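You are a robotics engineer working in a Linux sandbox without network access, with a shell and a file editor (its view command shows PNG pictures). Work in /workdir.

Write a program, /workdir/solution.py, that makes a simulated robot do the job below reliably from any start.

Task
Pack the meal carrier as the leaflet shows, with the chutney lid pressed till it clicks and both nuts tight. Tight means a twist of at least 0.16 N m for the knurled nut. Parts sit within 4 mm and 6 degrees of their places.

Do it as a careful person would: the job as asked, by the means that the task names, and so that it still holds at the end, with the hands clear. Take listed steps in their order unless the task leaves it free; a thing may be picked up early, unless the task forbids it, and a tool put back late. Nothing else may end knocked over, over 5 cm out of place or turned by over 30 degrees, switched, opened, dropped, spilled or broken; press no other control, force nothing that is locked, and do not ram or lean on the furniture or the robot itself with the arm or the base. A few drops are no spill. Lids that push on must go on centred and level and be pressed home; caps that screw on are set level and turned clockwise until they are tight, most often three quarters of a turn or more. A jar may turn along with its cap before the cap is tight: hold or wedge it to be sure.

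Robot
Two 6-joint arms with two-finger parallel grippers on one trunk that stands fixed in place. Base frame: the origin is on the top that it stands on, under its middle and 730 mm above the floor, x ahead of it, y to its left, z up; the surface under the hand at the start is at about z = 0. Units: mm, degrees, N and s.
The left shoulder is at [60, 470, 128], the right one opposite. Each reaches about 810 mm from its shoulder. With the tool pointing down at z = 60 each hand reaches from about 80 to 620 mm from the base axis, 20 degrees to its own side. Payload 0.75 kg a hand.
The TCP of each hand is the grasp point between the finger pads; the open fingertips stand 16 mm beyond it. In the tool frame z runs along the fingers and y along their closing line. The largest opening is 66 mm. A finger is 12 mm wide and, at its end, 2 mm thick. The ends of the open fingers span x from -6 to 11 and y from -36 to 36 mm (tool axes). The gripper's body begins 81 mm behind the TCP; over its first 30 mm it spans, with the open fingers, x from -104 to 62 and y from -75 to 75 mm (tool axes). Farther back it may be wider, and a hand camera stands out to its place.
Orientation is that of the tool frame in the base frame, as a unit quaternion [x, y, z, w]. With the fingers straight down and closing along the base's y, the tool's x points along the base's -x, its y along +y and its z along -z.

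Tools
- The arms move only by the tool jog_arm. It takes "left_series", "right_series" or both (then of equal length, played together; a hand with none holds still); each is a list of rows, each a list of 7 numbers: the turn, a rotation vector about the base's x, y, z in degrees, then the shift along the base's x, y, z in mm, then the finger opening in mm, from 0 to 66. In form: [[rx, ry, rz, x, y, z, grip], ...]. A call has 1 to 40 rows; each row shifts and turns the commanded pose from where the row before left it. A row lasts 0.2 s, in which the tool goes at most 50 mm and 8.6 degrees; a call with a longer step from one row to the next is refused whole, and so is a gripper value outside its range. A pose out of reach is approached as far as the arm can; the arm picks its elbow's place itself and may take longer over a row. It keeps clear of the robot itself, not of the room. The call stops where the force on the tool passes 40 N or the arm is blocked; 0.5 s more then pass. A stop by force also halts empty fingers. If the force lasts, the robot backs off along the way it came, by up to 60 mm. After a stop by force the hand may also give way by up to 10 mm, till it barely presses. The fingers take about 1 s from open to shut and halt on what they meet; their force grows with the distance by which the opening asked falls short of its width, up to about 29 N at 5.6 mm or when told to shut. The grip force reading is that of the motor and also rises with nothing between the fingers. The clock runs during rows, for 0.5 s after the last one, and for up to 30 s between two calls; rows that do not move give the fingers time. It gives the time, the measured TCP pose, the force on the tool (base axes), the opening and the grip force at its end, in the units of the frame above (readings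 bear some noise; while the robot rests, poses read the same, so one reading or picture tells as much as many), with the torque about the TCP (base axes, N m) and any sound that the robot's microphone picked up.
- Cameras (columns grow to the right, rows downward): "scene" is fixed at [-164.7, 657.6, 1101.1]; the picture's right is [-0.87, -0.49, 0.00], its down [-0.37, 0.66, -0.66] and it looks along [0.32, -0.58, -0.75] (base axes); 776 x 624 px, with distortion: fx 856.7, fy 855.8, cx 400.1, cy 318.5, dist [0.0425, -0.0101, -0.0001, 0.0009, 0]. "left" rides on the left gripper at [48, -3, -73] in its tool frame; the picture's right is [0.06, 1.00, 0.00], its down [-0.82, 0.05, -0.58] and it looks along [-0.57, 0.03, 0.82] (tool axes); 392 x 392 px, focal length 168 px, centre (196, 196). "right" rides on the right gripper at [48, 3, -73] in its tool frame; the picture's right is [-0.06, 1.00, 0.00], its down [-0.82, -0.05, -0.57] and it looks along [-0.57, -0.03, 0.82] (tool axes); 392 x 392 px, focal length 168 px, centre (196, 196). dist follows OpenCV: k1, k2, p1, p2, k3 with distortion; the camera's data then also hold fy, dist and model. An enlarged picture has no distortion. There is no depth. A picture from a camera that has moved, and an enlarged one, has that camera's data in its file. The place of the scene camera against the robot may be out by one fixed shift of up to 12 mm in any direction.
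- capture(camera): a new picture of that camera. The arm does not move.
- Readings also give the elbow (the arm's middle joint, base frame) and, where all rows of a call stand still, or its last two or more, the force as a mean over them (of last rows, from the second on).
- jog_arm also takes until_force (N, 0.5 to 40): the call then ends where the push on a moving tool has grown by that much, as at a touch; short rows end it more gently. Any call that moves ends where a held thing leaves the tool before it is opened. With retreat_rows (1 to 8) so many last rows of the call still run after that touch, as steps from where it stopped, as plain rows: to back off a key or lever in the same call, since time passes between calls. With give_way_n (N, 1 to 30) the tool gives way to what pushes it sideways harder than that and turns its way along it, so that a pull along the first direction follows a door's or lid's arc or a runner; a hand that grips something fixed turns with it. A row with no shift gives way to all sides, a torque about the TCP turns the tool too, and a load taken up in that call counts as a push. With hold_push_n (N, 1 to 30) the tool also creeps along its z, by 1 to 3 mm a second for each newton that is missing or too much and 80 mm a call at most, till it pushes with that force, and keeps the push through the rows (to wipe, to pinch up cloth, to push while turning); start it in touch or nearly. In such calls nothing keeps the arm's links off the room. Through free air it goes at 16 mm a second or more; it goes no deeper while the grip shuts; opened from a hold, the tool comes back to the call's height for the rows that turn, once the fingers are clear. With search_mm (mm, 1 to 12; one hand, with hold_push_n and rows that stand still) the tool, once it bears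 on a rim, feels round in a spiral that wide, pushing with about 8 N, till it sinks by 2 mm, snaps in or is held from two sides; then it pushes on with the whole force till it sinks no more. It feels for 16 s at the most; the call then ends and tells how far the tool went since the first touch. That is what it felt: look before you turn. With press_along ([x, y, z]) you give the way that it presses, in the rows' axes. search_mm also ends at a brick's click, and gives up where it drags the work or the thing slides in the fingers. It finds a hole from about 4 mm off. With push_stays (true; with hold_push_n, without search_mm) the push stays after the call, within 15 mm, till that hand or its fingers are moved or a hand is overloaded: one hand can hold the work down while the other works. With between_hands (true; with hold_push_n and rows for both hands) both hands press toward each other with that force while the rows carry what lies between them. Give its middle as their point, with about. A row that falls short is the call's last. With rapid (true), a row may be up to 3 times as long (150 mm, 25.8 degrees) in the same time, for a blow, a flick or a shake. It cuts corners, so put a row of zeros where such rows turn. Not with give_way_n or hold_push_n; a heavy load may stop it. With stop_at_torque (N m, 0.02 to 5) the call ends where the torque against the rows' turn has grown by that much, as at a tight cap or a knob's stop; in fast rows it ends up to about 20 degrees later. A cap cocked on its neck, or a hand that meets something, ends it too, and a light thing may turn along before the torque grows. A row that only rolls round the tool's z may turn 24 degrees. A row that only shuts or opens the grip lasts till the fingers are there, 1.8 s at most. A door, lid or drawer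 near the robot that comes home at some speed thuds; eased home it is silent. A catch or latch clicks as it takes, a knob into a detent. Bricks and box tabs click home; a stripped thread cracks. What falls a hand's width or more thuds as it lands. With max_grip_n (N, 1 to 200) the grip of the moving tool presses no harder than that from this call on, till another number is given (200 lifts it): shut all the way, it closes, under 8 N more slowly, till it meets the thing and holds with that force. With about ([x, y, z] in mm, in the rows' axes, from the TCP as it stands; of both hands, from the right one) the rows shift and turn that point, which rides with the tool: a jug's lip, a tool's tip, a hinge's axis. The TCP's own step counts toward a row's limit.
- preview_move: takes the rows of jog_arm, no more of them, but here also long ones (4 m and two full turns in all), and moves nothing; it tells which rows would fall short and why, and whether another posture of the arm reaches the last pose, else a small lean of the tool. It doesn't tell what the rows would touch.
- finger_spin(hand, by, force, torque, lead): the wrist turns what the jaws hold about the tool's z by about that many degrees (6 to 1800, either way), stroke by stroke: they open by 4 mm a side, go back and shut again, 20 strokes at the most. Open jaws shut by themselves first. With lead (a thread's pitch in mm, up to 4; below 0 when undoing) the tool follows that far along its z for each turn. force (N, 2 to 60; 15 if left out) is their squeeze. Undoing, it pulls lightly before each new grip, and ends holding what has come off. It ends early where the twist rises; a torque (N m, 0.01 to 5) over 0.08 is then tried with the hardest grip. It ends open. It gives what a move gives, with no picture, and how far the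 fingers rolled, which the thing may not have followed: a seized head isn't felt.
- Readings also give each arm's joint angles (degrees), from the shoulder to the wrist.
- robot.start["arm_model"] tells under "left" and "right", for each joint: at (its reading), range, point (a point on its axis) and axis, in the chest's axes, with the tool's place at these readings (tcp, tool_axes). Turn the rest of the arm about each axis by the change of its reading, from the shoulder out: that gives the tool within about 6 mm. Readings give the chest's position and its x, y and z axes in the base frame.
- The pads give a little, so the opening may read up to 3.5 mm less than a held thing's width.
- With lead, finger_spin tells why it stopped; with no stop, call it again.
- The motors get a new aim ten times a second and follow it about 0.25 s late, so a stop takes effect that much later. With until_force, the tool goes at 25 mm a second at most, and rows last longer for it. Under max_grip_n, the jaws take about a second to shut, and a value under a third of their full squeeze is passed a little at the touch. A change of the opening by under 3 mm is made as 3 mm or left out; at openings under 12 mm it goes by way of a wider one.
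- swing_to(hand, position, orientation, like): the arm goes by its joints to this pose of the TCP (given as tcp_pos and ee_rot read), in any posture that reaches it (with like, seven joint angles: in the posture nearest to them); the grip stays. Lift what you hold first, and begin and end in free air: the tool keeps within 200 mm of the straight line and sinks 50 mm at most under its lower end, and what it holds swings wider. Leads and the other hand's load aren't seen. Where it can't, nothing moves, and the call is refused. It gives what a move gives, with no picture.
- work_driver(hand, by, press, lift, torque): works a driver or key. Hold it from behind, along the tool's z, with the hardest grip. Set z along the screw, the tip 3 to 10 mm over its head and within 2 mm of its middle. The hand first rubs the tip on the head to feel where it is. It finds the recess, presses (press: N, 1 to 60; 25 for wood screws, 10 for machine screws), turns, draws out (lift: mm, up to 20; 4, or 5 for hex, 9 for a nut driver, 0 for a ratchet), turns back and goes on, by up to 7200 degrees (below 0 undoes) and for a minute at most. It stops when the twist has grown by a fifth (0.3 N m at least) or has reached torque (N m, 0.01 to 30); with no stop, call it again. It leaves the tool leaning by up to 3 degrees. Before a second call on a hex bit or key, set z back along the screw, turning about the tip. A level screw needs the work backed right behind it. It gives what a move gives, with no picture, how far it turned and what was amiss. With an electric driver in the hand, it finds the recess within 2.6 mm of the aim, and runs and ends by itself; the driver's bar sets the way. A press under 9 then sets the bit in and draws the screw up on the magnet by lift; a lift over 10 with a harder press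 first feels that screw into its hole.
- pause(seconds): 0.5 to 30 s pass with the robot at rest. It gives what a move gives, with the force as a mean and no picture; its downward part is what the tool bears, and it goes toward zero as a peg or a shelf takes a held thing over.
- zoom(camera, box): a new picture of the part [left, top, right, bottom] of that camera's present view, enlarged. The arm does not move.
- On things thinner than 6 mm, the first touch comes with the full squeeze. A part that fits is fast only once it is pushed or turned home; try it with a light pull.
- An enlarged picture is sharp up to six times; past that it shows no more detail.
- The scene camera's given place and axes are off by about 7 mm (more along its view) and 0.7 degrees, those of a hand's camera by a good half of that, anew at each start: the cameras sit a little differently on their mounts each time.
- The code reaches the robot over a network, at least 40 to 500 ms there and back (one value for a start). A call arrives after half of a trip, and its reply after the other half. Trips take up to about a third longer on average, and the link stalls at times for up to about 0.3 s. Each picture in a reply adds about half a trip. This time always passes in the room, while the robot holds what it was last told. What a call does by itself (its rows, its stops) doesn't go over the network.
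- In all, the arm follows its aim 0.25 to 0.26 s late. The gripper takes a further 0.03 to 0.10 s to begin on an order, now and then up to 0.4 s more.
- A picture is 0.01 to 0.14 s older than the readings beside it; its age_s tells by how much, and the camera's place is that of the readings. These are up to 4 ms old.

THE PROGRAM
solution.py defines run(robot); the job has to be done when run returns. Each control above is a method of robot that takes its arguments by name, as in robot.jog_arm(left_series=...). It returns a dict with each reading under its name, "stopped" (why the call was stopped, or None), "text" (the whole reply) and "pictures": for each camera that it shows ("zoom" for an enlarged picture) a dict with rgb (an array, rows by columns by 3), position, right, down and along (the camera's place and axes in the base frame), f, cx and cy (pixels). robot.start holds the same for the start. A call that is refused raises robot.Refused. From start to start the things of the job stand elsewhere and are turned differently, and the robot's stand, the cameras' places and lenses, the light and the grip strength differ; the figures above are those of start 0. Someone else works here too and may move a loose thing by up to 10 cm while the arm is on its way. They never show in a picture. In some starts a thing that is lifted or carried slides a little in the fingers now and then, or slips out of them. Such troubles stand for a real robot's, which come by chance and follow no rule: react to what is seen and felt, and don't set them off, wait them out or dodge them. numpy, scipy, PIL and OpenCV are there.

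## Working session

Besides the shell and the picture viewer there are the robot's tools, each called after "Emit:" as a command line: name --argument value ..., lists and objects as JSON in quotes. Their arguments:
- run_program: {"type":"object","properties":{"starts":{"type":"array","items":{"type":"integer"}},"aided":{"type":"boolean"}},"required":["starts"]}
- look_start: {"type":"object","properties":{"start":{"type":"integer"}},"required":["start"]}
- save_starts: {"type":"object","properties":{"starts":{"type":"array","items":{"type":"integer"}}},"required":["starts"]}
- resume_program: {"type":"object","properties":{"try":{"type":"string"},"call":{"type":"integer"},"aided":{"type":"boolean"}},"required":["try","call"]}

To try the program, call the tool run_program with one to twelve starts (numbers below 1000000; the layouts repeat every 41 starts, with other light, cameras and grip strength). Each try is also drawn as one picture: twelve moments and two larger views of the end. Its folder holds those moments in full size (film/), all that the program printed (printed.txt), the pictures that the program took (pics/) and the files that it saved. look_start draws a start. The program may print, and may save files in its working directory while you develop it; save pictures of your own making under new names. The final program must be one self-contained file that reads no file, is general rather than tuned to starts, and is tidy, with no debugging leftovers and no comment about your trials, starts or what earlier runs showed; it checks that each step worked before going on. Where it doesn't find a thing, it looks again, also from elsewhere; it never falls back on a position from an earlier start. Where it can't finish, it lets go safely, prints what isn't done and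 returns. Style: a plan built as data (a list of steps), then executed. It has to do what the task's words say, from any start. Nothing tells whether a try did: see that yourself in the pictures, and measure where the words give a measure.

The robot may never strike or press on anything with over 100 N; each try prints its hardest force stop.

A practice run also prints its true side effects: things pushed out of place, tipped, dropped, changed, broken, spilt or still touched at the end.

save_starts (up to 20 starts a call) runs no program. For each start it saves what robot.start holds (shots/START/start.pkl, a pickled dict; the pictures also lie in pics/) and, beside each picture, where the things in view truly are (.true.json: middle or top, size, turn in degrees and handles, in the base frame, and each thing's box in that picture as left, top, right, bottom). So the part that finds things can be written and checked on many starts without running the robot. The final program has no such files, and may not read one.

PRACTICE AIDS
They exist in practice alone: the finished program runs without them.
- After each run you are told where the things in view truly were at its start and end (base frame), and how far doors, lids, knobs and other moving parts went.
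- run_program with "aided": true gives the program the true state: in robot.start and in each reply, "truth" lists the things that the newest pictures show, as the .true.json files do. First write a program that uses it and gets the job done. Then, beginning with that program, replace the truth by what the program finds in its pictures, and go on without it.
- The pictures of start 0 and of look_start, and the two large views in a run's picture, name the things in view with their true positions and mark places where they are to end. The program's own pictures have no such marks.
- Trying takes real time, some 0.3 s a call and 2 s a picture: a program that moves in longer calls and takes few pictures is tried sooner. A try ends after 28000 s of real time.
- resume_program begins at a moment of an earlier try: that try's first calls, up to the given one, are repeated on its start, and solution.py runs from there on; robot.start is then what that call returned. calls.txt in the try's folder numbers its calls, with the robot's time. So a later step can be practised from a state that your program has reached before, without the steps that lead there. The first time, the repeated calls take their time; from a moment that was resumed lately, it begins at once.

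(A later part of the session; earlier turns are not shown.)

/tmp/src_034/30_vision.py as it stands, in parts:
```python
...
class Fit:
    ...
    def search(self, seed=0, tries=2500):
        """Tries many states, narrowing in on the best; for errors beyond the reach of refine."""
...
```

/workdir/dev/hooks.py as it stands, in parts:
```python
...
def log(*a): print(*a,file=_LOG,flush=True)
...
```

View /tmp/m.png

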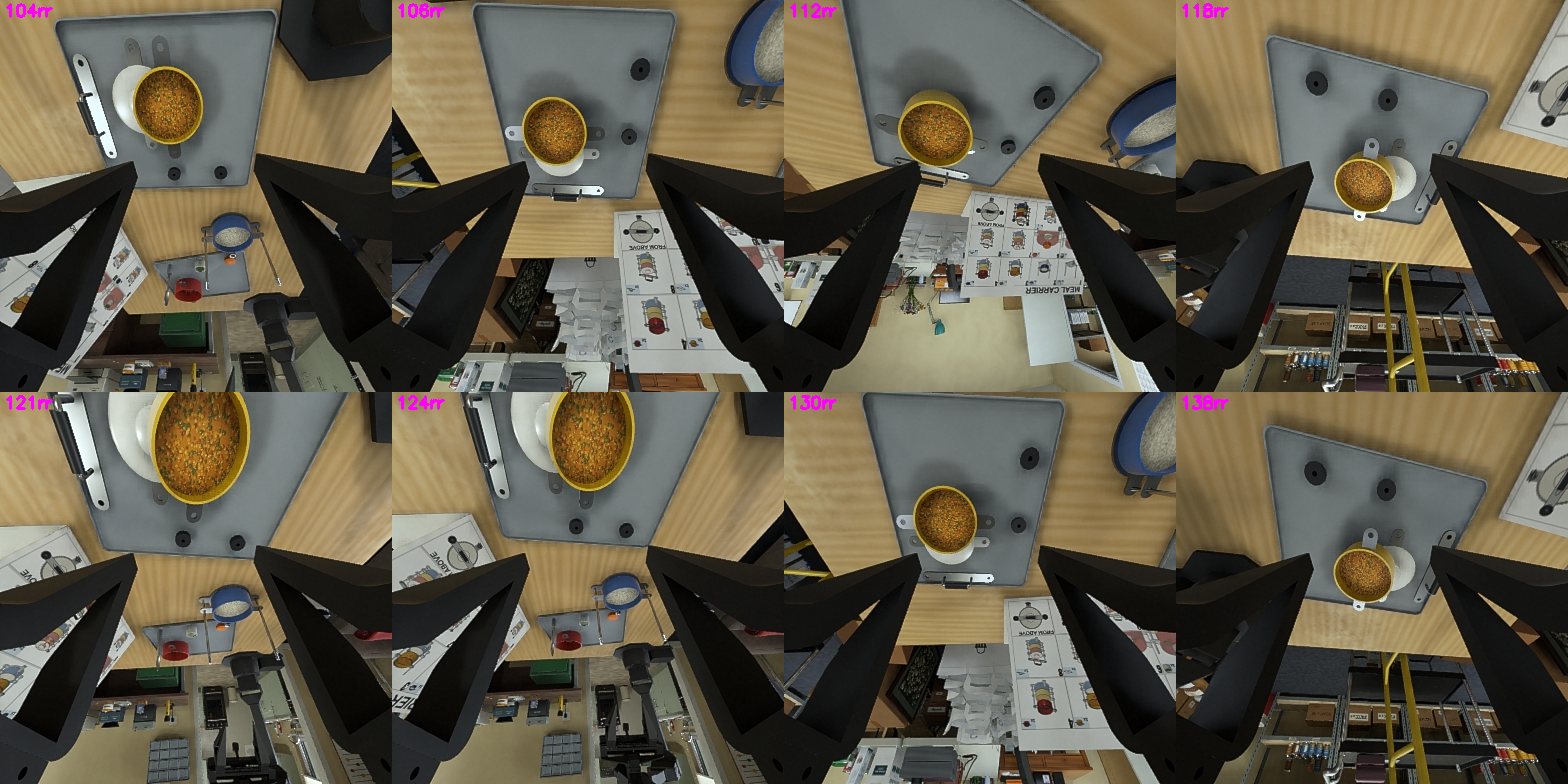

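```bash
cd /workdir && python - <<'E'
import re,glob
for f in sorted(glob.glob('runs/02[5-9]_*/log.txt')+glob.glob('runs/03[145]_*/log.txt')):
    L=open(f).read().split('\n');prev=None
    for i,l in enumerate(L):
        if l.startswith('=== STEP'): st=' '.join(l.split()[2:7])
        m=re.match(r' #(\d+) t=(\d+) jog . (\d+) (\{.*?\})? ?(\[[^\]]*\])',l)
        if m and 'left the tool' in l and 'screw' not in st:
            ev=next((x for x in L[i:] if x.startswith('evidence') and ' 0 ' not in x[:32]),'')
            print(f[5:17],st,'rows',m[3],re.search(r'row \d+',l)[0],prev,'->',m[5],ev[9:90])
        if m: prev=m[5]
E
sed -n 60,139p src/10_geometry.py; sed -n 60,111p src/20_parts.py
```

```text
025_start42/ 4 put on lentil tin rows 8 row 7 [287.2, -372.5, 48.3] -> [289.3, -372.5, 86.1] lentil tin 307 [ 250.8 -365.     3.6] tilt [0. 0.] yaw -94.9 [([243.0, -367.0, 25
026_start41/ 10 put on handle from rows 35 row 1 [466.0, -337.7, 86.1] -> [466.0, -337.7, 86.1] handle 249 [ 469.1 -339.4    4.9] tilt [0. 0.] yaw -90.4 [([467.0, -341.0, 28.0],
026_start56/ 3 put on rice tin rows 29 row 8 [293.0, 243.5, 87.2] -> [296.7, 242.9, 216.9] rice tin 362 [325.4 240.6  28.9] tilt [-28.   -7.8] yaw -77.9 [([317.0, 245.0, 47
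027_start60/ 9 put on carrier lid rows 33 row 7 [381.7, -365.7, 61.0] -> [382.5, -365.1, 177.1] carrier lid 471 [ 381.8 -367.9    4.4] tilt [0. 0.] yaw -86.7 [([381.0, -369.0, 1
027_start85/ 5 put on date tin rows 32 row 8 [468.2, 255.0, 81.5] -> [472.8, 253.8, 213.3] date tin 162 [496.1 246.5  10.9] tilt [-8.6  0. ] yaw -89.8 [([486.0, 253.0, 32.0
031_start106 4 put on lentil tin rows 31 row 5 [296.4, -369.7, 86.2] -> [297.7, -368.6, 152.1] lentil tin 323 [ 272.  -372.9    3.1] tilt [0. 0.] yaw -90.8 [([275.0, -374.0, 25
031_start64/ 10 put on handle from rows 35 row 5 [472.5, -350.8, 85.3] -> [473.7, -350.6, 153.0] handle 369 [ 471.  -359.3    4.4] tilt [0. 0.] yaw -90.3 [([475.0, -356.0, 28.0],
034_start124 9 put on carrier lid rows 34 row 6 [374.6, -381.7, 59.3] -> [376.8, -381.6, 141.6] carrier lid 425 [ 380.  -372.5    5.2] tilt [0. 0.] yaw -94.6 [([373.0, -375.0, 1
034_start127 10 put on handle from rows 35 row 7 [458.2, -363.3, 84.4] -> [461.7, -362.6, 192.2] handle 101 [ 491.7 -368.4   -2.1] tilt [-4.6 -3.4] yaw -90.5 [([494.0, -366.0, 11
035_start138 4 put on lentil tin rows 30 row 9 [284.7, -352.6, 86.2] -> [285.2, -351.4, 229.3] 

    def __init__(self, a, radius, low, high, b=None, bore=0, holes=(), square=False, rims=(1, 1), drawn=True,
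                 place=np.eye(4)):
        self.a = np.array(a, float)
        span = np.zeros(2) if b is None else np.array(b, float) - self.a
        self.length = norm(span)
        self.along = span / self.length if self.length else np.array([1.0, 0.0])
        self.across = np.array([-self.along[1], self.along[0]])
        self.radius, self.low, self.high, self.bore = radius, low, high, bore
        self.holes, self.square, self.rims, self.drawn = holes, square, rims, drawn
        self.place, self.unplace = place, inv(place)

    def edges(self, eye, step):
        """Points on the edges and outlines seen from eye, each with its tangent and outward normal."""
        eye, found = apply(self.unplace, eye), [np.zeros((0, 9))]

        def arc(centre, radius, z, start, sweep, outward=1):
            n = int(max(5 * sweep / np.pi, sweep * radius / step))
            t = start + (np.arange(n) + 0.5) / n * sweep
            out = np.c_[np.cos(t), np.sin(t), 0 * t]
            found.append(np.c_[np.r_[centre, z] + radius * out, np.cross(Z, out), outward * out])

        def line(p, q, out):
            n = max(2, int(norm(q - p) / step))
            t = (np.arange(n)[:, None] + 0.5) / n
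            found.append(np.c_[p + t * (q - p), np.tile(np.r_[(q - p) / norm(q - p), out, 0], (n, 1))])

        b, side = self.a + self.length * self.along, self.radius * self.across
        heading = np.arctan2(self.along[1], self.along[0])
        for z in [z for z, rim in zip((self.low, self.high), self.rims) if rim and self.drawn]:
            for sign, end in ((1, b), (-1, self.a)):
                if self.length:
                    line(np.r_[self.a + sign * side, z], np.r_[b + sign * side, z], sign * self.across)
                if self.square:
                    line(np.r_[end + side, z], np.r_[end - side, z], sign * self.along)
                else:
                    arc(end, self.radius, z, heading - sign * np.pi / 2, np.pi)
            for centre, radius in [*self.holes, *([(self.a, self.bore)] if self.bore else [])]:
                arc(centre, radius, z, 0, 2 * np.pi, -1)
        sight = eye[:2] - self.a
        if self.drawn and not self.length and norm(sight) > self.radius:
            for sign in (1, -1):
                t = np.arctan2(sight[1], sight[0]) + sign * np.arccos(self.radius / norm(sight))
                out = np.array([np.cos(t), np.sin(t)])
                foot = self.a + self.radius * out
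                line(np.r_[foot, self.low], np.r_[foot, self.high], out)
        found, R = np.vstack(found), self.place[:3, :3]
        return np.c_[apply(self.place, found[:, :3]), found[:, 3:6] @ R.T, found[:, 6:] @ R.T]

    def covers(self, xy, margin=0.0):
        u, w = (xy - self.a) @ self.along, (xy - self.a) @ self.across
        if self.square:
            return (abs(w) < self.radius - margin) & (u > margin) & (u < self.length - margin)
        r = np.hypot(w, u - np.clip(u, 0, self.length))
        inside = (r < self.radius - margin) & ((r > self.bore + margin) | (self.bore == 0))
        for centre, radius in self.holes:
            inside &= norm(xy - centre, axis=-1) > radius + margin
        return inside

    def contains(self, points):
        p = apply(self.unplace, points)
        return self.covers(p[:, :2]) & (p[:, 2] > self.low - 0.01) & (p[:, 2] < self.high + 0.01)

    def hides(self, points, eye, margin=0.15):
        p = apply(self.unplace, points)
        ray = apply(self.unplace, eye) - p
        rise = np.where(abs(ray[:, 2]) < 1e-9, 1e-9, ray[:, 2])
        cuts = np.clip([(self.low + margin - p[:, 2]) / rise, (self.high - margin - p[:, 2]) / rise], 0, 1)
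        enter, leave = cuts.min(0), cuts.max(0)
        start, way = p[:, :2] + enter[:, None] * ray[:, :2], (leave - enter)[:, None] * ray[:, :2]
        if self.length:
            hit = self.covers(start + np.linspace(0, 1, 7)[:, None, None] * way, margin).any(0)
        else:
            k = np.clip(((self.a - start) * way).sum(1) / np.maximum((way * way).sum(1), 1e-9), 0, 1)
            nearest = norm(start + k[:, None] * way - self.a, axis=1)
            farthest = np.maximum(norm(start - self.a, axis=1), norm(start + way - self.a, axis=1))
            hit = (nearest < self.radius - margin) & ((farthest > self.bore + margin) | (self.bore == 0))
        return hit & (leave > enter)



def moved(shape, motion, drawn=False):
    twin = copy.copy(shape)
    twin.place, twin.unplace, twin.drawn = motion @ shape.place, inv(motion @ shape.place), shape.drawn or drawn
    return twin


SHAPES.update({kind: [moved(shape, fall.pose, True) for shape in SHAPES[fall.kind]] for kind, fall in FALLS.items()})


class Part:
    def __init__(self, name, place=None, kind=None):
        self.name, self.pose = name, place
        self.upright_kind = "nut" if name.endswith("nut") else name
        self.become(kind or self.upright_kind)

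    def become(self, kind):
        self.kind, self.shapes = kind, SHAPES[kind]

    def at(self, place):
        twin = copy.copy(self)
        twin.pose = place
        return twin

    def edges(self, eye, step):
        """The part's edge points and tangents in the base frame, less those inside the part itself."""
        found = np.vstack([shape.edges(apply(inv(self.pose), eye), step) for shape in self.shapes])
        for shape in self.shapes:
            found = found[~shape.contains(found[:, :3] + 0.6 * found[:, 6:])]
        return apply(self.pose, found[:, :3]), found[:, 3:6] @ self.pose[:3, :3].T

    def outline(self):
        """Points all over the part."""
        return self.edges(apply(self.pose, (300, 0, 300)), 6)[0]

    def hides(self, points, eye):
        back = inv(self.pose)
        points, eye = apply(back, points), apply(back, eye)
        return np.any([shape.hides(points, eye) for shape in self.shapes], axis=0)

    def covers(self, points, margin):
        """Which points lie under or over the part, or within margin of that."""
        return np.any([shape.covers(apply(inv(self.pose), points)[:, :2], -margin) for shape in self.shapes], axis=0)


def merged(parts):
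    """Parts in the carrier's frame, as one."""
    whole = Part("frame")
    whole.shapes = [moved(shape, part.pose) for part in parts for shape in part.shapes]
    return whole
```

```bash
cd /workdir && ls && cat src/35_detect.py
```

```text
build.sh
dev
montage.py
pics
runs
shots
solution.py
src
start0
# ---------------------------------------------------------------- finding a part anywhere on the table

COLOURS = {  # the lowest and the highest hue, saturation and value
    "blue": ((195, 0.15, 0.2), (260, 1, 1)),
    "yellow": ((37, 0.5, 0.5), (65, 1, 1)),
    "red": ((-20, 0.3, 0.3), (17, 1, 1)),
    "green": ((55, 0.3, 0.1), (130, 1, 0.7)),
    "orange": ((14, 0.62, 0.5), (36, 1, 1)),
    "white": ((-60, 0, 0.55), (300, 0.32, 1)),
    "grey": ((-60, 0, 0.15), (300, 0.38, 1)),
    "black": ((-60, 0, 0), (300, 0.6, 0.35)),
    "light": ((-60, 0, 0.27), (300, 1, 1)),
    "wood": ((15, 0.28, 0.3), (55, 0.8, 1)),
}
MARKS = {  # circles on and round each part, as radius, height and colour
    "frame": [(35, PLATE, "grey"), (70, 0, "wood")],
    "rice tin": [(50.7, TIN_HEIGHT, "blue")],
    "lentil tin": [(50.7, TIN_HEIGHT, "yellow")],
    "date tin": [(50.7, TIN_HEIGHT, "red")],
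    "chutney pot": [(6, 19, "green")],
    "chutney lid": [(10, CAP_TOP, "orange")],
    "carrier lid": [(40, 3, "white")],
    "handle": [(3, 44, "black"), (35, 0, "light")],
    "nut": [(9, 15, "black"), (25, 0, "light")],
    "spoon": [(14, 0, "grey")],
    "lying handle": [(3, 11, "black"), (22, 0, "light")],
    "lying spoon": [(25, 0, "light")],
    "nut on edge": [(3, 22, "black"), (28, 0, "light")],
    "upturned nut": [(9, 11, "black"), (25, 0, "light")],
    "chutney lid on edge": [(3, 30, "orange")],
    "upturned chutney lid": [(16, 9, "orange")],
}
FIRST_TURNS = {"frame": range(0, 360, 12), "handle": range(0, 180, 8), "spoon": range(-180, 0, 45),
               "lying handle": range(0, 360, 8), "lying spoon": range(0, 360, 8),
               "nut on edge": range(0, 360, 20), "chutney lid on edge": range(0, 360, 20)}
DISCS = ("chutney pot", "chutney lid", "nut", "upturned nut", "upturned chutney lid")
EARED = ("rice tin", "lentil tin", "date tin", "carrier lid")
SEEN, LIKELY, FAINT = 0.5, 0.45, 0.3  # shares of a part's edges that a picture shows
CONVINCING = 30  # the evidence from which on a part counts as found


def with_stand(part):
    return [part, Part("spoon stand", part.pose)] if part.kind == "spoon" else [part]


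def askew(parts):
    """The freedom of things that may have come to rest on the rim of a tray."""
    return Freedom(parts, parts[0].pose[:3, 3], (6, 6, 2), (2, 2, 4))


def colour_share(views, spots, radius, height, colour):
    """For each spot, how much of a circle round it has this colour."""
    t = np.radians(np.arange(0, 360, 30))
    points = spots[:, None] + np.c_[radius * np.cos(t), radius * np.sin(t), height + 0 * t]
    hits, count = 0, 3
    for view in views:
        hsv = cv2.cvtColor(np.float32(view.rgb) / 255, cv2.COLOR_RGB2HSV)
        hsv[..., 0] = (hsv[..., 0] + 60) % 360 - 60
        matches = cv2.dilate(cv2.inRange(hsv, *COLOURS[colour]), np.ones((3, 3), np.uint8))
        pixels, depth = view.project(points)
        shown = view.shows(pixels) & (depth > 15)
        found = cv2.remap(matches, np.float32(pixels - 0.5), None, cv2.INTER_NEAREST)
        hits, count = hits + (shown & (found > 0)).sum(1), count + shown.sum(1)
    return hits / count


def scan(views, part, shifts, mm):
    """How well the part's edges lie on those in the views, to within mm, at each of these shifts."""
    score, group = np.zeros(len(shifts)), with_stand(part)
    for view in views:
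        points, tangents = (np.vstack(each) for each in zip(*[each.edges(view.eye, 1.5 * mm) for each in group]))
        shown = ~np.any([each.hides(points, view.eye) for each in group], axis=0)
        pixels, depth = view.project(points[shown])
        ahead = view.project(points[shown] + 0.01 * tangents[shown])[0] - pixels
        if depth.min() > 15:
            normals = ahead[:, ::-1] * [-1, 1] / np.maximum(norm(ahead, axis=1), 1e-9)[:, None]
            blur = int(np.clip(0.7 * mm * view.focal / np.median(depth) + 0.5, 1, 8))
            score += view.edge_score(view.project(points[shown] + shifts[:, None])[0], normals, blur)
    return score


def best_place(views, part, spots, attitudes, mm):
    """The best score among these spots and the part's poses over them, and the pose that has it."""
    found, middle = [], spots.mean(0)
    for attitude in attitudes:
        score = scan(views, part.at(shift(*middle) @ attitude), spots - middle, mm)
        found.append((score.max(), shift(*spots[score.argmax()]) @ attitude))
    return max(found, key=lambda entry: entry[0])


def turned(yaws):
    return [turn(Z, yaw) for yaw in yaws]


def resting(part, attitude):
    """The part's pose with this attitude and its lowest point at height 0."""
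    return shift(z=-part.at(attitude).outline()[:, 2].min()) @ attitude


def propped(part, yaw):
    """The poses of a part that has one side up on something."""
    return [resting(part, turn(side[:3, 0], degrees) @ turn(Z, yaw))
            for degrees, step in ((12, 45), (24, 30), (36, 30)) for side in turned(range(0, 360, step))]


def around(place, mm, step=4):
    return place[:3, 3] + np.mgrid[-mm:mm + 1:step, -mm:mm + 1:step, 0:1].reshape(3, -1).T


def find_ears(views, part, screens):
    """Turns a round part about its axis, where its ears show clearly better at another turn."""
    def tried(place):
        twin = part.at(place)
        return Fit(views, [twin], [sliding([twin], 2, 0.5)], screens).refine().quality(), twin.pose

    if part.kind in EARED and (before := tried(part.pose)[0]) < 0.78:
        attitudes = [pose(part.pose[:3, :3]) @ each for each in turned(range(-90, 90, 3))]
        quality, place = tried(best_place(views, part, around(part.pose, 0), attitudes, 2)[1])
        if quality > before + 0.06:
            part.pose = place


def search(views, part, spots, others, yaws=None, least=LIKELY):
    """Looks for a part at these spots and turns; where the views show enough of its edges, sets its pose."""
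    first = turned(FIRST_TURNS.get(part.kind, [0]) if yaws is None else yaws)
    cells = np.unique(spots // 70, axis=0, return_inverse=True)[1].ravel()
    found = sorted((best_place(views, part, spots[cells == n], first, 3) for n in set(cells)), key=lambda f: -f[0])
    best = 0.0
    for place in [place for score, place in found[:3] if score > 0.6 * found[0][0]]:
        if part.kind not in DISCS:
            one_sided = part.kind == "frame" or part.kind in FALLS
            turns = yaw_of(place) + np.arange(-12, 13, 3) if one_sided else range(-180, 0, 3)
            place = best_place(views, part, around(place, 4, 2), turned(turns), 2)[1]
        group = with_stand(part.at(place))
        freedom = askew(group) if part.kind in FALLS else sliding(group, 2, 2)
        quality = Fit(views, group, [freedom], others).solve(1).quality()
        if quality > max(best + 0.05, least):
            best, part.pose = quality, group[0].pose
    return best > 0


def detect(views, part, others, sign, least=LIKELY):
    """Searches the free room on one side of the table for a part, where the colours allow it."""
    x, y = np.mgrid[90:530:4, -130:500:4].reshape(2, -1)
    spots = np.c_[x, sign * y, np.full(len(x), 0 if part.kind == "frame" else TRAY_FLOOR)]
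    for other in others:
        spots = spots[~other.covers(spots, 8)]
    for mark in MARKS[part.kind]:
        spots = spots[colour_share(views, spots, *mark) > 0.4]
        if not len(spots):
            return False
    return search(views, part, spots, others, least=least)


def find_rim(views, parts):
    """Points on the rim of the tray that these parts lie on; none where the views do not show it."""
    tray, middle = Part("tray"), shift(*np.mean([part.pose[:2, 3] for part in parts], axis=0))
    for pair in (views[:2], views[2:]):
        if search(pair, tray, around(middle, 72), parts, range(0, 180, 4), FAINT):
            return tray.outline()
    return np.zeros((0, 3))


def evidence(views, part, place, others):
    """Fits a part that is near a place to two close views; the more of its edges they show, the higher."""
    guesses, best = [part.pose] if search(views[:1], part, around(place, 44), others) else [], 0
    if part.kind in THREADED:
        guesses.append(best_place(views, part, around(place, 36), propped(part, yaw_of(place)), 3)[1])
    for guess in guesses:
        both, group = [views[0], copy.copy(views[1])], with_stand(part.at(guess))
        fit = Fit(both, group, [askew(group), Freedom(both[1:], place[:3, 3], 0, 1)], others).solve()
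        score, found = (fit.quality() - SEEN) * sum(fit.count.values()), group[0].pose
        if score > best:
            best, part.pose = score, upright(found[:3, 3], yaw_of(found)) if tilt_of(found) < 2.5 else found
    return best
```

```bash
cd /workdir && cat src/00_head.py src/20_parts.py
```

```text
"""Packs the meal carrier: three tins, chutney pot and lid, carrier lid, handle, two nuts and the spoon.

The parts are found and measured by fitting the edges of their models to the pictures of the hands' cameras. While
one hand puts a part on, the other one watches from across the carrier. PLAN lists the steps; Packer carries them out.
"""

import copy
from contextlib import suppress
from typing import NamedTuple

import cv2
import numpy as np
from scipy.ndimage import gaussian_filter1d
from scipy.optimize import least_squares
from scipy.spatial.transform import Rotation

# ---------------------------------------------------------------- the parts
# Each part has its origin under its middle and its x axis along the line of the two rods.

SPAN, ROD_TOP, PLATE, TUBE_TOP = 72.0, 168.0, 5.0, 45.0
TIN_RADIUS, TIN_HEIGHT, EAR = 52.5, 42.0, 30.0
CAP_TOP, TRAY_FLOOR = 14.1, 4.0
MIDDLE = (0, 0)
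RODS = ((-SPAN, 0), (SPAN, 0))
TUBE = (0, -72.0)
BOWL = shift(z=105) @ turn(X, -90) @ np.diag([1, 22 / 15, 1, 1])


def ears(low, root):
    return [Prism((np.sign(rod[0]) * root, 0), 11, low, low + 3, b=rod, holes=[(rod, 4.45)]) for rod in RODS]


def tin(filling):
    return [Prism(MIDDLE, TIN_RADIUS, 2.5, TIN_HEIGHT, bore=48.9), *ears(EAR, 60.6),
            Prism(MIDDLE, 50, 0, filling, drawn=False)]


SHAPES = {
    "frame": [Prism(MIDDLE, 55.8, 0, PLATE), Prism(RODS[0], 11, 0, PLATE, b=RODS[1]),
              Prism(MIDDLE, 11, 0, PLATE, b=(0, -83), square=True), Prism(TUBE, 8.5, PLATE, TUBE_TOP, bore=6.6),
              *[Prism(rod, 3, PLATE, ROD_TOP - 0.5, rims=(0, 1)) for rod in RODS]],
    "rice tin": tin(25),
    "lentil tin": tin(25),
    "date tin": tin(3) + [Prism(MIDDLE, 22.5, 3, 14.5, bore=19.5, rims=(0, 1))],
    "chutney pot": [Prism(MIDDLE, 18.5, 2.3, 26, bore=15.85), Prism(MIDDLE, 17, 0, 19, drawn=False)],
    "chutney lid": [Prism(MIDDLE, 18, 5, CAP_TOP), Prism(MIDDLE, 13.8, 0, 5, rims=(1, 0), drawn=False)],
    "carrier lid": [Prism(MIDDLE, 51.9, 0, 3), Prism(MIDDLE, 22, 3, 14.9), *ears(0, 45)],
    "handle": [Prism(RODS[0], 11, 0, 5, b=RODS[1], holes=[(rod, 4.5) for rod in RODS]),
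               Prism(MIDDLE, 6.9, -24, 24, place=shift(z=40) @ turn(Y, 90)),
               *[Prism((x, 0), 2.9, 5, 32, rims=(0, 0)) for x in (-31.2, 31.2)]],
    "nut": [Prism(MIDDLE, 13.65, 4, 15, bore=3.25), Prism(MIDDLE, 8, 0, 4, bore=3.25, rims=(1, 0), drawn=False)],
    "spoon": [Prism(MIDDLE, 4, 3, 84, rims=(1, 0)), Prism(MIDDLE, 15, -2.7, -1.4, place=BOWL),
              Prism(MIDDLE, 8.4, 2.4, 2.6, rims=(0, 1), place=BOWL)],
    "spoon stand": [Prism(MIDDLE, 9, 0, 30, bore=4.8)],
    "tray": [*[Prism((-145, y), 1.8, TRAY_FLOOR, 12, b=(145, y), rims=(0, 1)) for y in (-138.2, 138.2)],
             *[Prism((x, -130), 1.8, TRAY_FLOOR, 12, b=(x, 130), rims=(0, 1)) for x in (-153.2, 153.2)]],
}


class Fall(NamedTuple):
    """A way in which a part may lie after it has slipped from the fingers."""
    kind: str
    pose: np.ndarray  # over the spot where it lies
    roll: float  # how far to turn it back, so that it settles nearer to upright when it is let go


FALLS = {
    "lying handle": Fall("handle", shift(0, 39.7, 11.5) @ turn(X, 96.5), 68),
    "lying spoon": Fall("spoon", shift(0, 64, 4) @ turn(X, 90) @ turn(Z, 180), 0),
    "nut on edge": Fall("nut", shift(0, 9.5, 13.6) @ turn(X, 90), 65),
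    "upturned nut": Fall("nut", shift(z=15) @ turn(X, 180), 80),
    "chutney lid on edge": Fall("chutney lid", shift(0, 9.5, 18) @ turn(X, 90), 65),
    "upturned chutney lid": Fall("chutney lid", shift(z=CAP_TOP) @ turn(X, 180), 80),
}


def moved(shape, motion, drawn=False):
    twin = copy.copy(shape)
    twin.place, twin.unplace, twin.drawn = motion @ shape.place, inv(motion @ shape.place), shape.drawn or drawn
    return twin


SHAPES.update({kind: [moved(shape, fall.pose, True) for shape in SHAPES[fall.kind]] for kind, fall in FALLS.items()})


class Part:
    def __init__(self, name, place=None, kind=None):
        self.name, self.pose = name, place
        self.upright_kind = "nut" if name.endswith("nut") else name
        self.become(kind or self.upright_kind)

    def become(self, kind):
        self.kind, self.shapes = kind, SHAPES[kind]

    def at(self, place):
        twin = copy.copy(self)
        twin.pose = place
        return twin

    def edges(self, eye, step):
        """The part's edge points and tangents in the base frame, less those inside the part itself."""
        found = np.vstack([shape.edges(apply(inv(self.pose), eye), step) for shape in self.shapes])
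        for shape in self.shapes:
            found = found[~shape.contains(found[:, :3] + 0.6 * found[:, 6:])]
        return apply(self.pose, found[:, :3]), found[:, 3:6] @ self.pose[:3, :3].T

    def outline(self):
        """Points all over the part."""
        return self.edges(apply(self.pose, (300, 0, 300)), 6)[0]

    def hides(self, points, eye):
        back = inv(self.pose)
        points, eye = apply(back, points), apply(back, eye)
        return np.any([shape.hides(points, eye) for shape in self.shapes], axis=0)

    def covers(self, points, margin):
        """Which points lie under or over the part, or within margin of that."""
        return np.any([shape.covers(apply(inv(self.pose), points)[:, :2], -margin) for shape in self.shapes], axis=0)


def merged(parts):
    """Parts in the carrier's frame, as one."""
    whole = Part("frame")
    whole.shapes = [moved(shape, part.pose) for part in parts for shape in part.shapes]
    return whole
```

```bash
cd /workdir && cat src/50_plan.py src/60_job.py | head -420
```

```text
# ---------------------------------------------------------------- the plan

class Handling(NamedTuple):
    """How a kind of part is held."""
    grips: list  # tool poses in the part's frame
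    turns: tuple  # turns about its z that leave it looking the same
    gap: float  # the opening on the way in
    width: float  # the opening that holds it
    force: float


class Step(NamedTuple):
    action: str
    side: str
    part: str = ""
    seat: tuple = (0, 0, 0)  # the part's place in the carrier's frame
    turns: tuple = (0, 180)  # the ways round it may go in
    entry: float = 0.0  # its height when it meets the rods, ring, pot or tube
    play: float = 1.0  # how well it has to be lined up by then
    aim: float = -3.0  # how far over its seat the hand aims when it sets the part down
    carry: float = ROD_TOP + 14  # its height on the way


def pinch(point, yaw=0.0, lean=0.0):
    """The tool pose that has the ends of the finger pads at point."""
    return hand(point, yaw, lean) @ shift(x=-3, z=-12)


def leaning(grips):
    """The same pinches, with the hand leaning out of the way of something tall."""
    return [pinch(apply(grip, (3, 0, 12)), yaw_of(grip) + half, lean)
            for grip in grips for half in HALF for lean in (-38, 0, 42)]


HALF, ROUND = (0, 180), tuple(range(0, 360, 30))
BY_THE_WALL = Handling([pinch((0, 50.7, 34), yaw) for yaw in HALF], HALF, 22, 3, 200)
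HANDLING = {
    "frame": Handling([pinch((*TUBE, 26), yaw) for yaw in HALF], (0,), 45, 18, 200),
    "rice tin": BY_THE_WALL,
    "lentil tin": BY_THE_WALL,
    "date tin": BY_THE_WALL,
    "chutney pot": Handling([pinch((0, 0, 19.5), 0, 20)], ROUND, 56, 35.8, 15),
    "chutney lid": Handling([pinch((0, 0, 11.5), 0, 20)], ROUND, 56, 35, 15),
    "carrier lid": Handling([pinch((0, 0, 9.5), 90)], HALF, 64, 42.5, 200),
    "handle": Handling([pinch((0, 0, 35))], HALF, 40, 12, 200),
    "nut": Handling([hand((0, 0, 20))], ROUND, 42, 27.2, 20),
    "spoon": Handling([pinch((0, 0, 113), yaw) for yaw in HALF], (0,), 30, 5.3, 200),
    "lying handle": Handling([shift(z=7) @ turn(X, 12) @ pinch((0, 0, -1), yaw) for yaw in HALF], (0,), 26, 12.5, 200),
    "lying spoon": Handling([pinch((0, y, 4), yaw) for y in (0, 40) for yaw in (-90, 90)], (0,), 22, 6.5, 200),
    "nut on edge": Handling([pinch((0, 0, 12), 90, 30)], (0,), 46, 27.2, 20),
    "upturned nut": Handling([pinch((0, 0, 8), 90, 44)], ROUND, 46, 27.2, 20),
    "chutney lid on edge": Handling([pinch((0, 0, 16), 90, 30)], (0,), 54, 35, 15),
    "upturned chutney lid": Handling([pinch((0, 0, 7.5), 90, 44)], ROUND, 54, 35, 15),
}
SLANTED = pinch((0, 0, 6), -90, -38)  # the grip that lets the hand stand a lying spoon up

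PLAN = [
    Step("survey", "left"),
    Step("survey", "right"),
    Step("set out", "right", "frame", carry=25),
    Step("put on", "left", "rice tin", (0, 0, PLATE), entry=ROD_TOP - EAR),
    Step("put on", "right", "lentil tin", (0, 0, PLATE + TIN_HEIGHT), entry=ROD_TOP - EAR),
    Step("put on", "left", "date tin", (0, 0, PLATE + 2 * TIN_HEIGHT), entry=ROD_TOP - EAR),
    Step("put on", "left", "chutney pot", (0, 0, 93), (90,), entry=103.5),
    Step("put on", "left", "chutney lid", (0, 0, 115), (90,), entry=119, aim=-5),
    Step("press", "right", "chutney lid", (0, 0, 115)),
    Step("put on", "right", "carrier lid", (0, 0, 131), entry=ROD_TOP),
    Step("put on", "right", "handle", (0, 0, 147), entry=ROD_TOP),
    Step("put on", "right", "first nut", (*RODS[0], 159), entry=ROD_TOP, play=0.7),
    Step("screw down", "right", "first nut", (*RODS[0], 152)),
    Step("put on", "right", "second nut", (*RODS[1], 159), entry=ROD_TOP, play=0.7),
    Step("screw down", "right", "second nut", (*RODS[1], 152)),
    Step("put on", "left", "spoon", (*TUBE, PLATE), (0,), entry=TUBE_TOP, play=1.8, aim=6, carry=60),
]

ON_TRAYS = {
    "left": ["rice tin", "date tin", "chutney pot", "chutney lid", "spoon"],
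    "right": ["lentil tin", "carrier lid", "handle", "first nut", "second nut", "frame"],
}
SURVEY = {
    "left": [hand((300, 235, 270)), hand((210, 265, 200), -20, 25), hand((330, 175, 220), 80),
             hand((340, 275, 220), -95, 15)],
    "right": [hand((300, -305, 270)), hand((210, -335, 200), 20, 25), hand((330, -245, 220), -80),
              hand((340, -345, 220), 95, 15)],
}
THREADED = (*EARED, "handle")
LANDMARKS = (*EARED, *DISCS)  # kinds that one picture shows surely
ATTEMPTS = 6
DEPTHS = (9, 24, 62, 100, 138)  # stops on the way in; the first two flank the step at the lower end of the threads
TOUCHING = 0.7  # the crowding at which a grip is ruled out
IN_SIGHT = 115.0  # from this height on, the stack does not hide a part from the other hand's camera
TIGHT = 0.27  # N m as read: the 0.16 that are asked for, the wrist's friction and a margin
CLEAR = 230.0  # from this height on, the fingers clear everything on the table


# ---------------------------------------------------------------- the job

def outline(parts):
    return np.vstack([part.outline() for part in parts])


def raised(T, height):
    """The pose lifted to at least this height."""
    return shift(z=max(0, height - T[2, 3])) @ T


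def gripper_points(gap):
    """Points on the lower faces of the gripper, in the tool's frame."""
    fingers = [(x, side * (gap / 2 + y), z) for side in (1, -1)
               for z, front, back, thick in ((16, -2, 9, 2), (0, -7, 12, 8), (-15, -13, 15, 14), (-30, -18, 18, 20))
               for x in (front, back) for y in (0, thick)]
    rail = [(x, y, -62) for x in (-20, 20) for y in range(-75, 76, 15)]
    camera = [(x, y, -59) for x in (34, 62) for y in (-15, 15)]
    return np.array(fingers + rail + camera + [(x, y, -81) for x in range(-104, 63, 15) for y in (-35, 0, 35)])


def crowding(tool, gap, obstacles):
    """From 0, where the gripper has room round it and on its way down, to 1, where it would touch an obstacle."""
    gaps = apply(tool, gripper_points(gap))[:, None] - obstacles
    gaps[..., 2] = np.maximum(gaps[..., 2], 0)
    return max(0, 1 - norm(gaps, axis=2).min(initial=15) / 15)


def levelled(carrier):
    """The carrier's pose without its apparent tilt, true at the height of its lid."""
    return upright(apply(carrier, 130 * Z) - 130 * Z, yaw_of(carrier))


def guides(part):
    """The points of a part that have to meet their places: its two holes, or else its foot."""
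    return np.array([(*rod, EAR * ("tin" in part.kind)) for rod in RODS] if part.kind in THREADED else [(0, 0, 0)])


def offset(part, seat):
    """How far the part's guides lie to the side of their places."""
    return norm((apply(part.pose, guides(part)) - apply(seat, guides(part)))[:, :2], axis=1).max()


def seated(part, step):
    """Whether the part, in the carrier's frame, sits in its place."""
    askance = abs(wrap(yaw_of(part.pose), 180)) if part.kind in THREADED else 0
    return norm(part.pose[:3, 3] - step.seat) < 3.8 and max(tilt_of(part.pose), askance) < 5.5


class Packer:
    def __init__(self, robot):
        self.robot = robot
        self.arms = {side: Arm(robot, side) for side in ("left", "right")}
        self.loose = {"left": {}, "right": {}}  # parts by name, in the base frame as each arm sees it
        self.packed = {}  # parts by name, in the carrier's frame
        self.bench = {}  # a spot on each tray that is free once its two largest parts are packed
        self.rims = {}  # points on the rim of each tray
        self.stand = None  # the spoon's stand on the left tray

    def other(self, arm):
        return self.arms["left" if arm.side == "right" else "right"]

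    # -- seeing

    def neighbours(self, arm, part):
        """The other parts, in the base frame as this arm sees it."""
        return [each for each in self.loose[arm.side].values() if each is not part] + \
               [each.at(arm.carrier @ each.pose) for name, each in self.packed.items() if name != part.name]

    def locate(self, arm, part):
        """Corrects a loose part's pose from a close look; tells whether it is there."""
        before, group, fallen = part.pose, with_stand(part), part.kind in FALLS
        view, others = arm.look(part.outline()), self.neighbours(arm, part)
        freedoms = [Freedom(group, part.pose[:3, 3], (0.3, 0.3, 4), (4, 4, 0 if fallen else 1.5))]
        if part.kind == "spoon":
            freedoms.append(Freedom([part], apply(part.pose, 15 * Z), (1, 1, 0)))
        if fitted([view], group, freedoms, others).quality() < SEEN - 0.1 * fallen:
            part.pose = before
            return False
        find_ears([view], part, others)
        if tilt_of(part.pose) < 1 and part.kind != "spoon":
            part.pose = upright(part.pose[:3, 3], yaw_of(part.pose))
        return True

    def inspect(self, arm, part, place, kinds):
        """Looks closely, from two sides, whether the part is near this place and which way up it lies."""
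        views, others = [], self.neighbours(arm, part)
        for aside in (0, 100):
            spot = shift(y=aside * arm.sign) @ raised(place, CLEAR)
            self.travel(arm, arm.eased(hand(spot[:3, 3], arm.bearings(spot)[0])))
            views.append(arm.look(around(place, 50, 50)))
        guesses = [Part(part.name, kind=kind) for kind in kinds]
        scores = [evidence(views, guess, place, others) for guess in guesses]
        if max(scores) < CONVINCING:
            return False
        best = guesses[np.argmax(scores)]
        part.become(best.kind)
        part.pose = raised(best.pose, TRAY_FLOOR / 2) if best.kind in FALLS else best.pose
        find_ears(views[:1], part, others)
        return True

    def seek(self, arm, part):
        """Looks for a part that is not where it was, upright or fallen, from there and from elsewhere."""
        arm.opening, views, others = OPEN, [], self.neighbours(arm, part)
        kinds = [part.upright_kind] + [kind for kind, fall in FALLS.items() if fall.kind == part.upright_kind]
        for post in [arm.eased(raised(arm.pose, CLEAR)), *SURVEY[arm.side]]:
            self.travel(arm, post)
            views.append(arm.look())
            for guess in [Part(part.name, kind=kind) for kind in kinds]:
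                least = FAINT if guess.kind in THREADED else LIKELY
                if detect(views[-2:], guess, others, arm.sign, least) and self.inspect(arm, part, guess.pose, kinds):
                    return
        raise Trouble(f"the {part.name} was not found")

    def seek_carrier(self, arm):
        """Looks for the carrier round its last place, with an arm that is at its post."""
        stack, old = merged(self.packed.values()), levelled(arm.carrier)
        if search([arm.look()], stack, around(old, 120), [], yaw_of(old) + np.arange(-36, 37, 12)):
            for each in self.arms.values():
                each.carrier = stack.pose @ inv(old) @ each.carrier
            self.travel(arm, self.post(arm))

    def watch(self, arm, part):
        """Measures with both hands' cameras where the carrier stands; gives the part as it lies in its frame."""
        stack, both = [each for name, each in self.packed.items() if name != part.name], (self.other(arm), arm)
        seen = part.at(inv(arm.carrier) @ (arm.pose @ arm.hold if arm.held else part.pose))
        views = [each.look(apply(each.carrier, outline([*stack, seen])), 12) for each in both]
        for each, view in zip(both, views):
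            view.pose = inv(levelled(each.carrier)) @ view.pose
        tool, pads = views[1].pose @ inv(arm.mount), None
        Fingers(arm.width, tool).mask(views[0])
        if arm.held:
            seen.pose, pads = tool @ arm.hold, apply(inv(arm.hold), 12 * Z)
        hidden = arm.held and part.kind == "spoon" and seen.pose[2, 3] < IN_SIGHT - 25
        fit = measure(*views, stack, seen, pads, 0.6 if hidden else 2)
        if fit.quality(view=views[0]) < 0.4:
            self.seek_carrier(both[0])
            raise Trouble("the carrier is not where it was")
        for each, view in zip(both, views):
            each.carrier = each.pose @ each.mount @ inv(view.pose)
        if fit.quality(view=views[1]) < 0.35:
            arm.carrier = both[0].carrier
            raise Trouble(f"the {arm.side} hand's camera does not show the carrier as the other one does")
        if fit.quality(seen) < 0.4:
            raise Lost(f"the {part.name} is not where it was expected")
        part.pose = arm.carrier @ seen.pose
        if arm.held:
            arm.hold = inv(arm.pose) @ part.pose
        return seen

    # -- moving about

    def post(self, arm):
        """Where an idle hand watches the carrier from."""
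        x, y = (225, -40) if arm.carrier is None else arm.carrier[:2, 3]
        return arm.eased(hand((x, y + 160 * arm.sign, 270), -90 * arm.sign, 40))

    def travel(self, arm, goal):
        """Takes the empty hand to goal, over the top of everything."""
        if norm(difference(goal, arm.pose)[3:5]) < 25:
            return arm.go(goal)
        arm.go(*[arm.eased(raised(end, CLEAR)) for end in (arm.pose, goal) if end[2, 3] < CLEAR - 10], goal)

    def withdraw(self, arm, rise=25):
        """Draws the hand off the carrier and takes it to its post."""
        if arm.pose[2, 3] < CLEAR:
            arm.back_off(rise)
        arm.opening = OPEN
        self.travel(arm, self.post(arm))

    def obstacles(self, arm, part):
        """Points on all that the gripper has to keep clear of when it takes the part."""
        return outline(self.neighbours(arm, part) + [self.stand] * (part.kind != "spoon" and arm.side == "left"))

    def choose_grip(self, arm, part, seats, grips):
        """The grip with the most room, for the joints and round the gripper, both here and at one of the seats."""
        way, obstacles, options = HANDLING[part.kind], self.obstacles(arm, part), []
        for grip in grips:
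            at_seat = min(arm.effort(seat @ grip) for seat in seats)
            for place in [part.pose @ each for each in turned(way.turns)]:
                crowded = crowding(place @ grip, way.gap, obstacles)
                if crowded < TOUCHING:
                    effort = max(arm.effort(place @ grip), arm.effort(backed(place @ grip, 60)))
                    by_rim = crowding(place @ grip, way.gap, self.rims[arm.side])
                    options.append((effort + crowded + by_rim + at_seat, place, grip))
        if not options:
            raise Cramped(f"there is no room to take the {part.name}")
        _, part.pose, grip = min(options, key=lambda option: option[0])
        return grip

    # -- handling

    def holds(self, arm, part):
        return abs(arm.width - HANDLING[part.kind].width) < (1.6 if "tin" in part.kind else 2.5)

    def approach(self, arm, part, grip):
        """Brings the open fingers round the part, looking on the way; tells whether it stayed in its place."""
        def goal(rise):
            return shift(z=hover) @ backed(part.pose @ grip, rise)

        hover = 9 * (part.kind in FALLS)  # the fingertips go down to the tray for these, and must not drag it
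        arm.opening = OPEN
        self.travel(arm, arm.eased(raised(backed(part.pose @ grip, 60), 200 if part.kind == "frame" else 150)))
        if not self.locate(arm, part):
            return False
        arm.opening = HANDLING[part.kind].gap
        for rise, pace, within, leeway in ((35, 20, 2, 8), (0, 10, 1.2, 4)):
            before = goal(rise)
            arm.reach(before, pace, within)
            if not self.locate(arm, part) or norm(difference(goal(rise), before)[3:]) > leeway:
                arm.back_off(45 - rise)
                return False
        arm.reach(goal(0), 10, 1.2)
        if hover:
            arm.sink(part.pose @ grip, 4)
        return True

    def pick(self, arm, part, seats, grips=None):
        """Grips the part so that it can go to one of the seats (base frame); tells whether it is held."""
        way = HANDLING[part.kind]
        if self.approach(arm, part, self.choose_grip(arm, part, seats, grips or way.grips)):
            arm.source, arm.hold = arm.pose, inv(arm.pose) @ part.pose
            arm.grip(0, way.force)
            if self.holds(arm, part):
                arm.held = part
                return True
            arm.grip(way.gap)
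            arm.back_off(45)
        return False

    def to_bench(self, arm, part, roll, grips=None):
        """Takes a part to the bench, rolling a fallen one back so that it settles when the fingers open."""
        tipped, obstacles = resting(part, turn(X, -roll)), self.obstacles(arm, part)
        if norm(obstacles[:, :2] - self.bench[arm.side][:2], axis=1).min() < 50:
            raise Trouble(f"there is no room to set the {part.name} down")
        ends = [upright(self.bench[arm.side], yaw) @ tipped for yaw in ROUND]
        if part.kind == "lying spoon":
            ends = sorted(ends, key=lambda end: max(arm.strain(backed(end @ SLANTED, mm)) for mm in (0, 60)))[:5]
        if arm.held or self.pick(arm, part, ends, grips):
            goals = [end @ inv(arm.hold) for end in ends]
            goal = min(goals, key=lambda each: arm.effort(each) + crowding(each, OPEN, obstacles))
            arm.go(raised(arm.pose, 130), raised(goal, 130), shift(z=15) @ goal, pace=15)
            arm.reach(shift(z=1) @ goal, 5, 3)
            self.release(arm)
            arm.grip(min(arm.opening + 25, OPEN))
            arm.back_off(50)

    def stand_up(self, arm, spoon, seats):
        """Takes the spoon that lies on the bench so that the hand can hold it upright; tells whether it is held."""
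        fall = FALLS[spoon.kind]
        spoon.pose = upright((*spoon.pose[:2, 3], self.bench[arm.side][2]), yaw_of(spoon.pose))
        if not self.pick(arm, spoon, [seat @ inv(fall.pose) for seat in seats], [SLANTED]):
            return False
        arm.hold = arm.hold @ fall.pose
        spoon.become(fall.kind)
        return True

    def fetch(self, arm, part, seats):
        """Picks the part up for one of the seats; one that has fallen or is hard to get at goes by the bench."""
        for _ in range(6):
            fall = FALLS.get(part.kind)
            try:
                if not fall:
                    if arm.held or self.pick(arm, part, seats):
                        return
                elif arm.held or fall.kind != "spoon" or norm(part.pose[:3, 3] - self.bench[arm.side]) > 25:
                    self.to_bench(arm, part, fall.roll)
                elif self.stand_up(arm, part, seats):
                    return
            except Cramped:
                self.to_bench(arm, part, 0, leaning(HANDLING[part.kind].grips))
            self.seek(arm, part)
        raise Trouble(f"the {part.name} could not be picked up")

    def release(self, arm):
        """Opens the fingers just clear of the held part."""
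        part, arm.held = arm.held, None
        arm.grip(HANDLING[part.kind].width + 9)

    def centre(self, arm, seat, height, within):
        """Brings the held part to this height, with its holes, or its foot, over their places."""
        arm.reach(arm.placing(seat, height), 8, within, apply(arm.hold, guides(arm.held).mean(0)))

    def line_up(self, arm, step, part):
        """Fetches the part and brings it just over its entry; gives the seat that it is to go to."""
        seats, over = [upright(step.seat, degrees) for degrees in step.turns], max(step.carry, IN_SIGHT)
        self.fetch(arm, part, [arm.carrier @ raised(seat, over) for seat in seats])
        seat = min(seats, key=lambda seat: arm.effort(arm.placing(seat, over)))
        height = arm.placing(seat, step.carry)[2, 3]
        arm.go(raised(arm.pose, min(arm.pose[2, 3] + 35, height)), pace=10)
        arm.go(raised(arm.pose, height), arm.placing(seat, over), pace=25)
        self.watch(arm, part)
        arm.go(arm.placing(seat, step.entry + 14), pace=15)
        for attempt in range(6):
            self.centre(arm, seat, step.entry + 5.5, 0.6 * step.play)
            if offset(self.watch(arm, part), seat) < step.play * (1 + attempt / 8):
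                return seat
        raise Trouble(f"the {part.name} could not be lined up")

    def lower(self, arm, seat, height, pace):
        """Slides the held part down to this height; where it catches, eases it back, centres it and tries again."""
        part, start = arm.held, shift(z=3) @ arm.pose
        for _ in range(4):
            arm.sink(arm.placing(seat, height), pace)
            seen = self.watch(arm, part).pose
            if (apply(seen, guides(part)) - guides(part))[:, 2].max() < height + 5 and tilt_of(seen) < 4.5:
                return self.centre(arm, seat, seen[2, 3], 0.8)
            arm.go(start, pace=8)
            for within in (0.8, 0.5):
                self.centre(arm, seat, self.watch(arm, part).pose[2, 3], within)
        raise Trouble(f"the {part.name} caught on something")

    def accept(self, arm, step, part):
        """Takes the open hand away and looks whether the part sits in its place; if so, counts it as packed."""
        self.withdraw(arm)
        seen = self.watch(arm, part)
        if seated(seen, step):
            self.packed[step.part] = seen
            self.loose[arm.side].pop(step.part, None)
        return seated(seen, step)

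    def wind(self, arm, yaw, strokes, pace, torque):
        """Turns a nut in light strokes of 120 degrees while the hand keeps its place; tells whether it came up snug."""
        start = arm.pose
        for _ in range(strokes):
```

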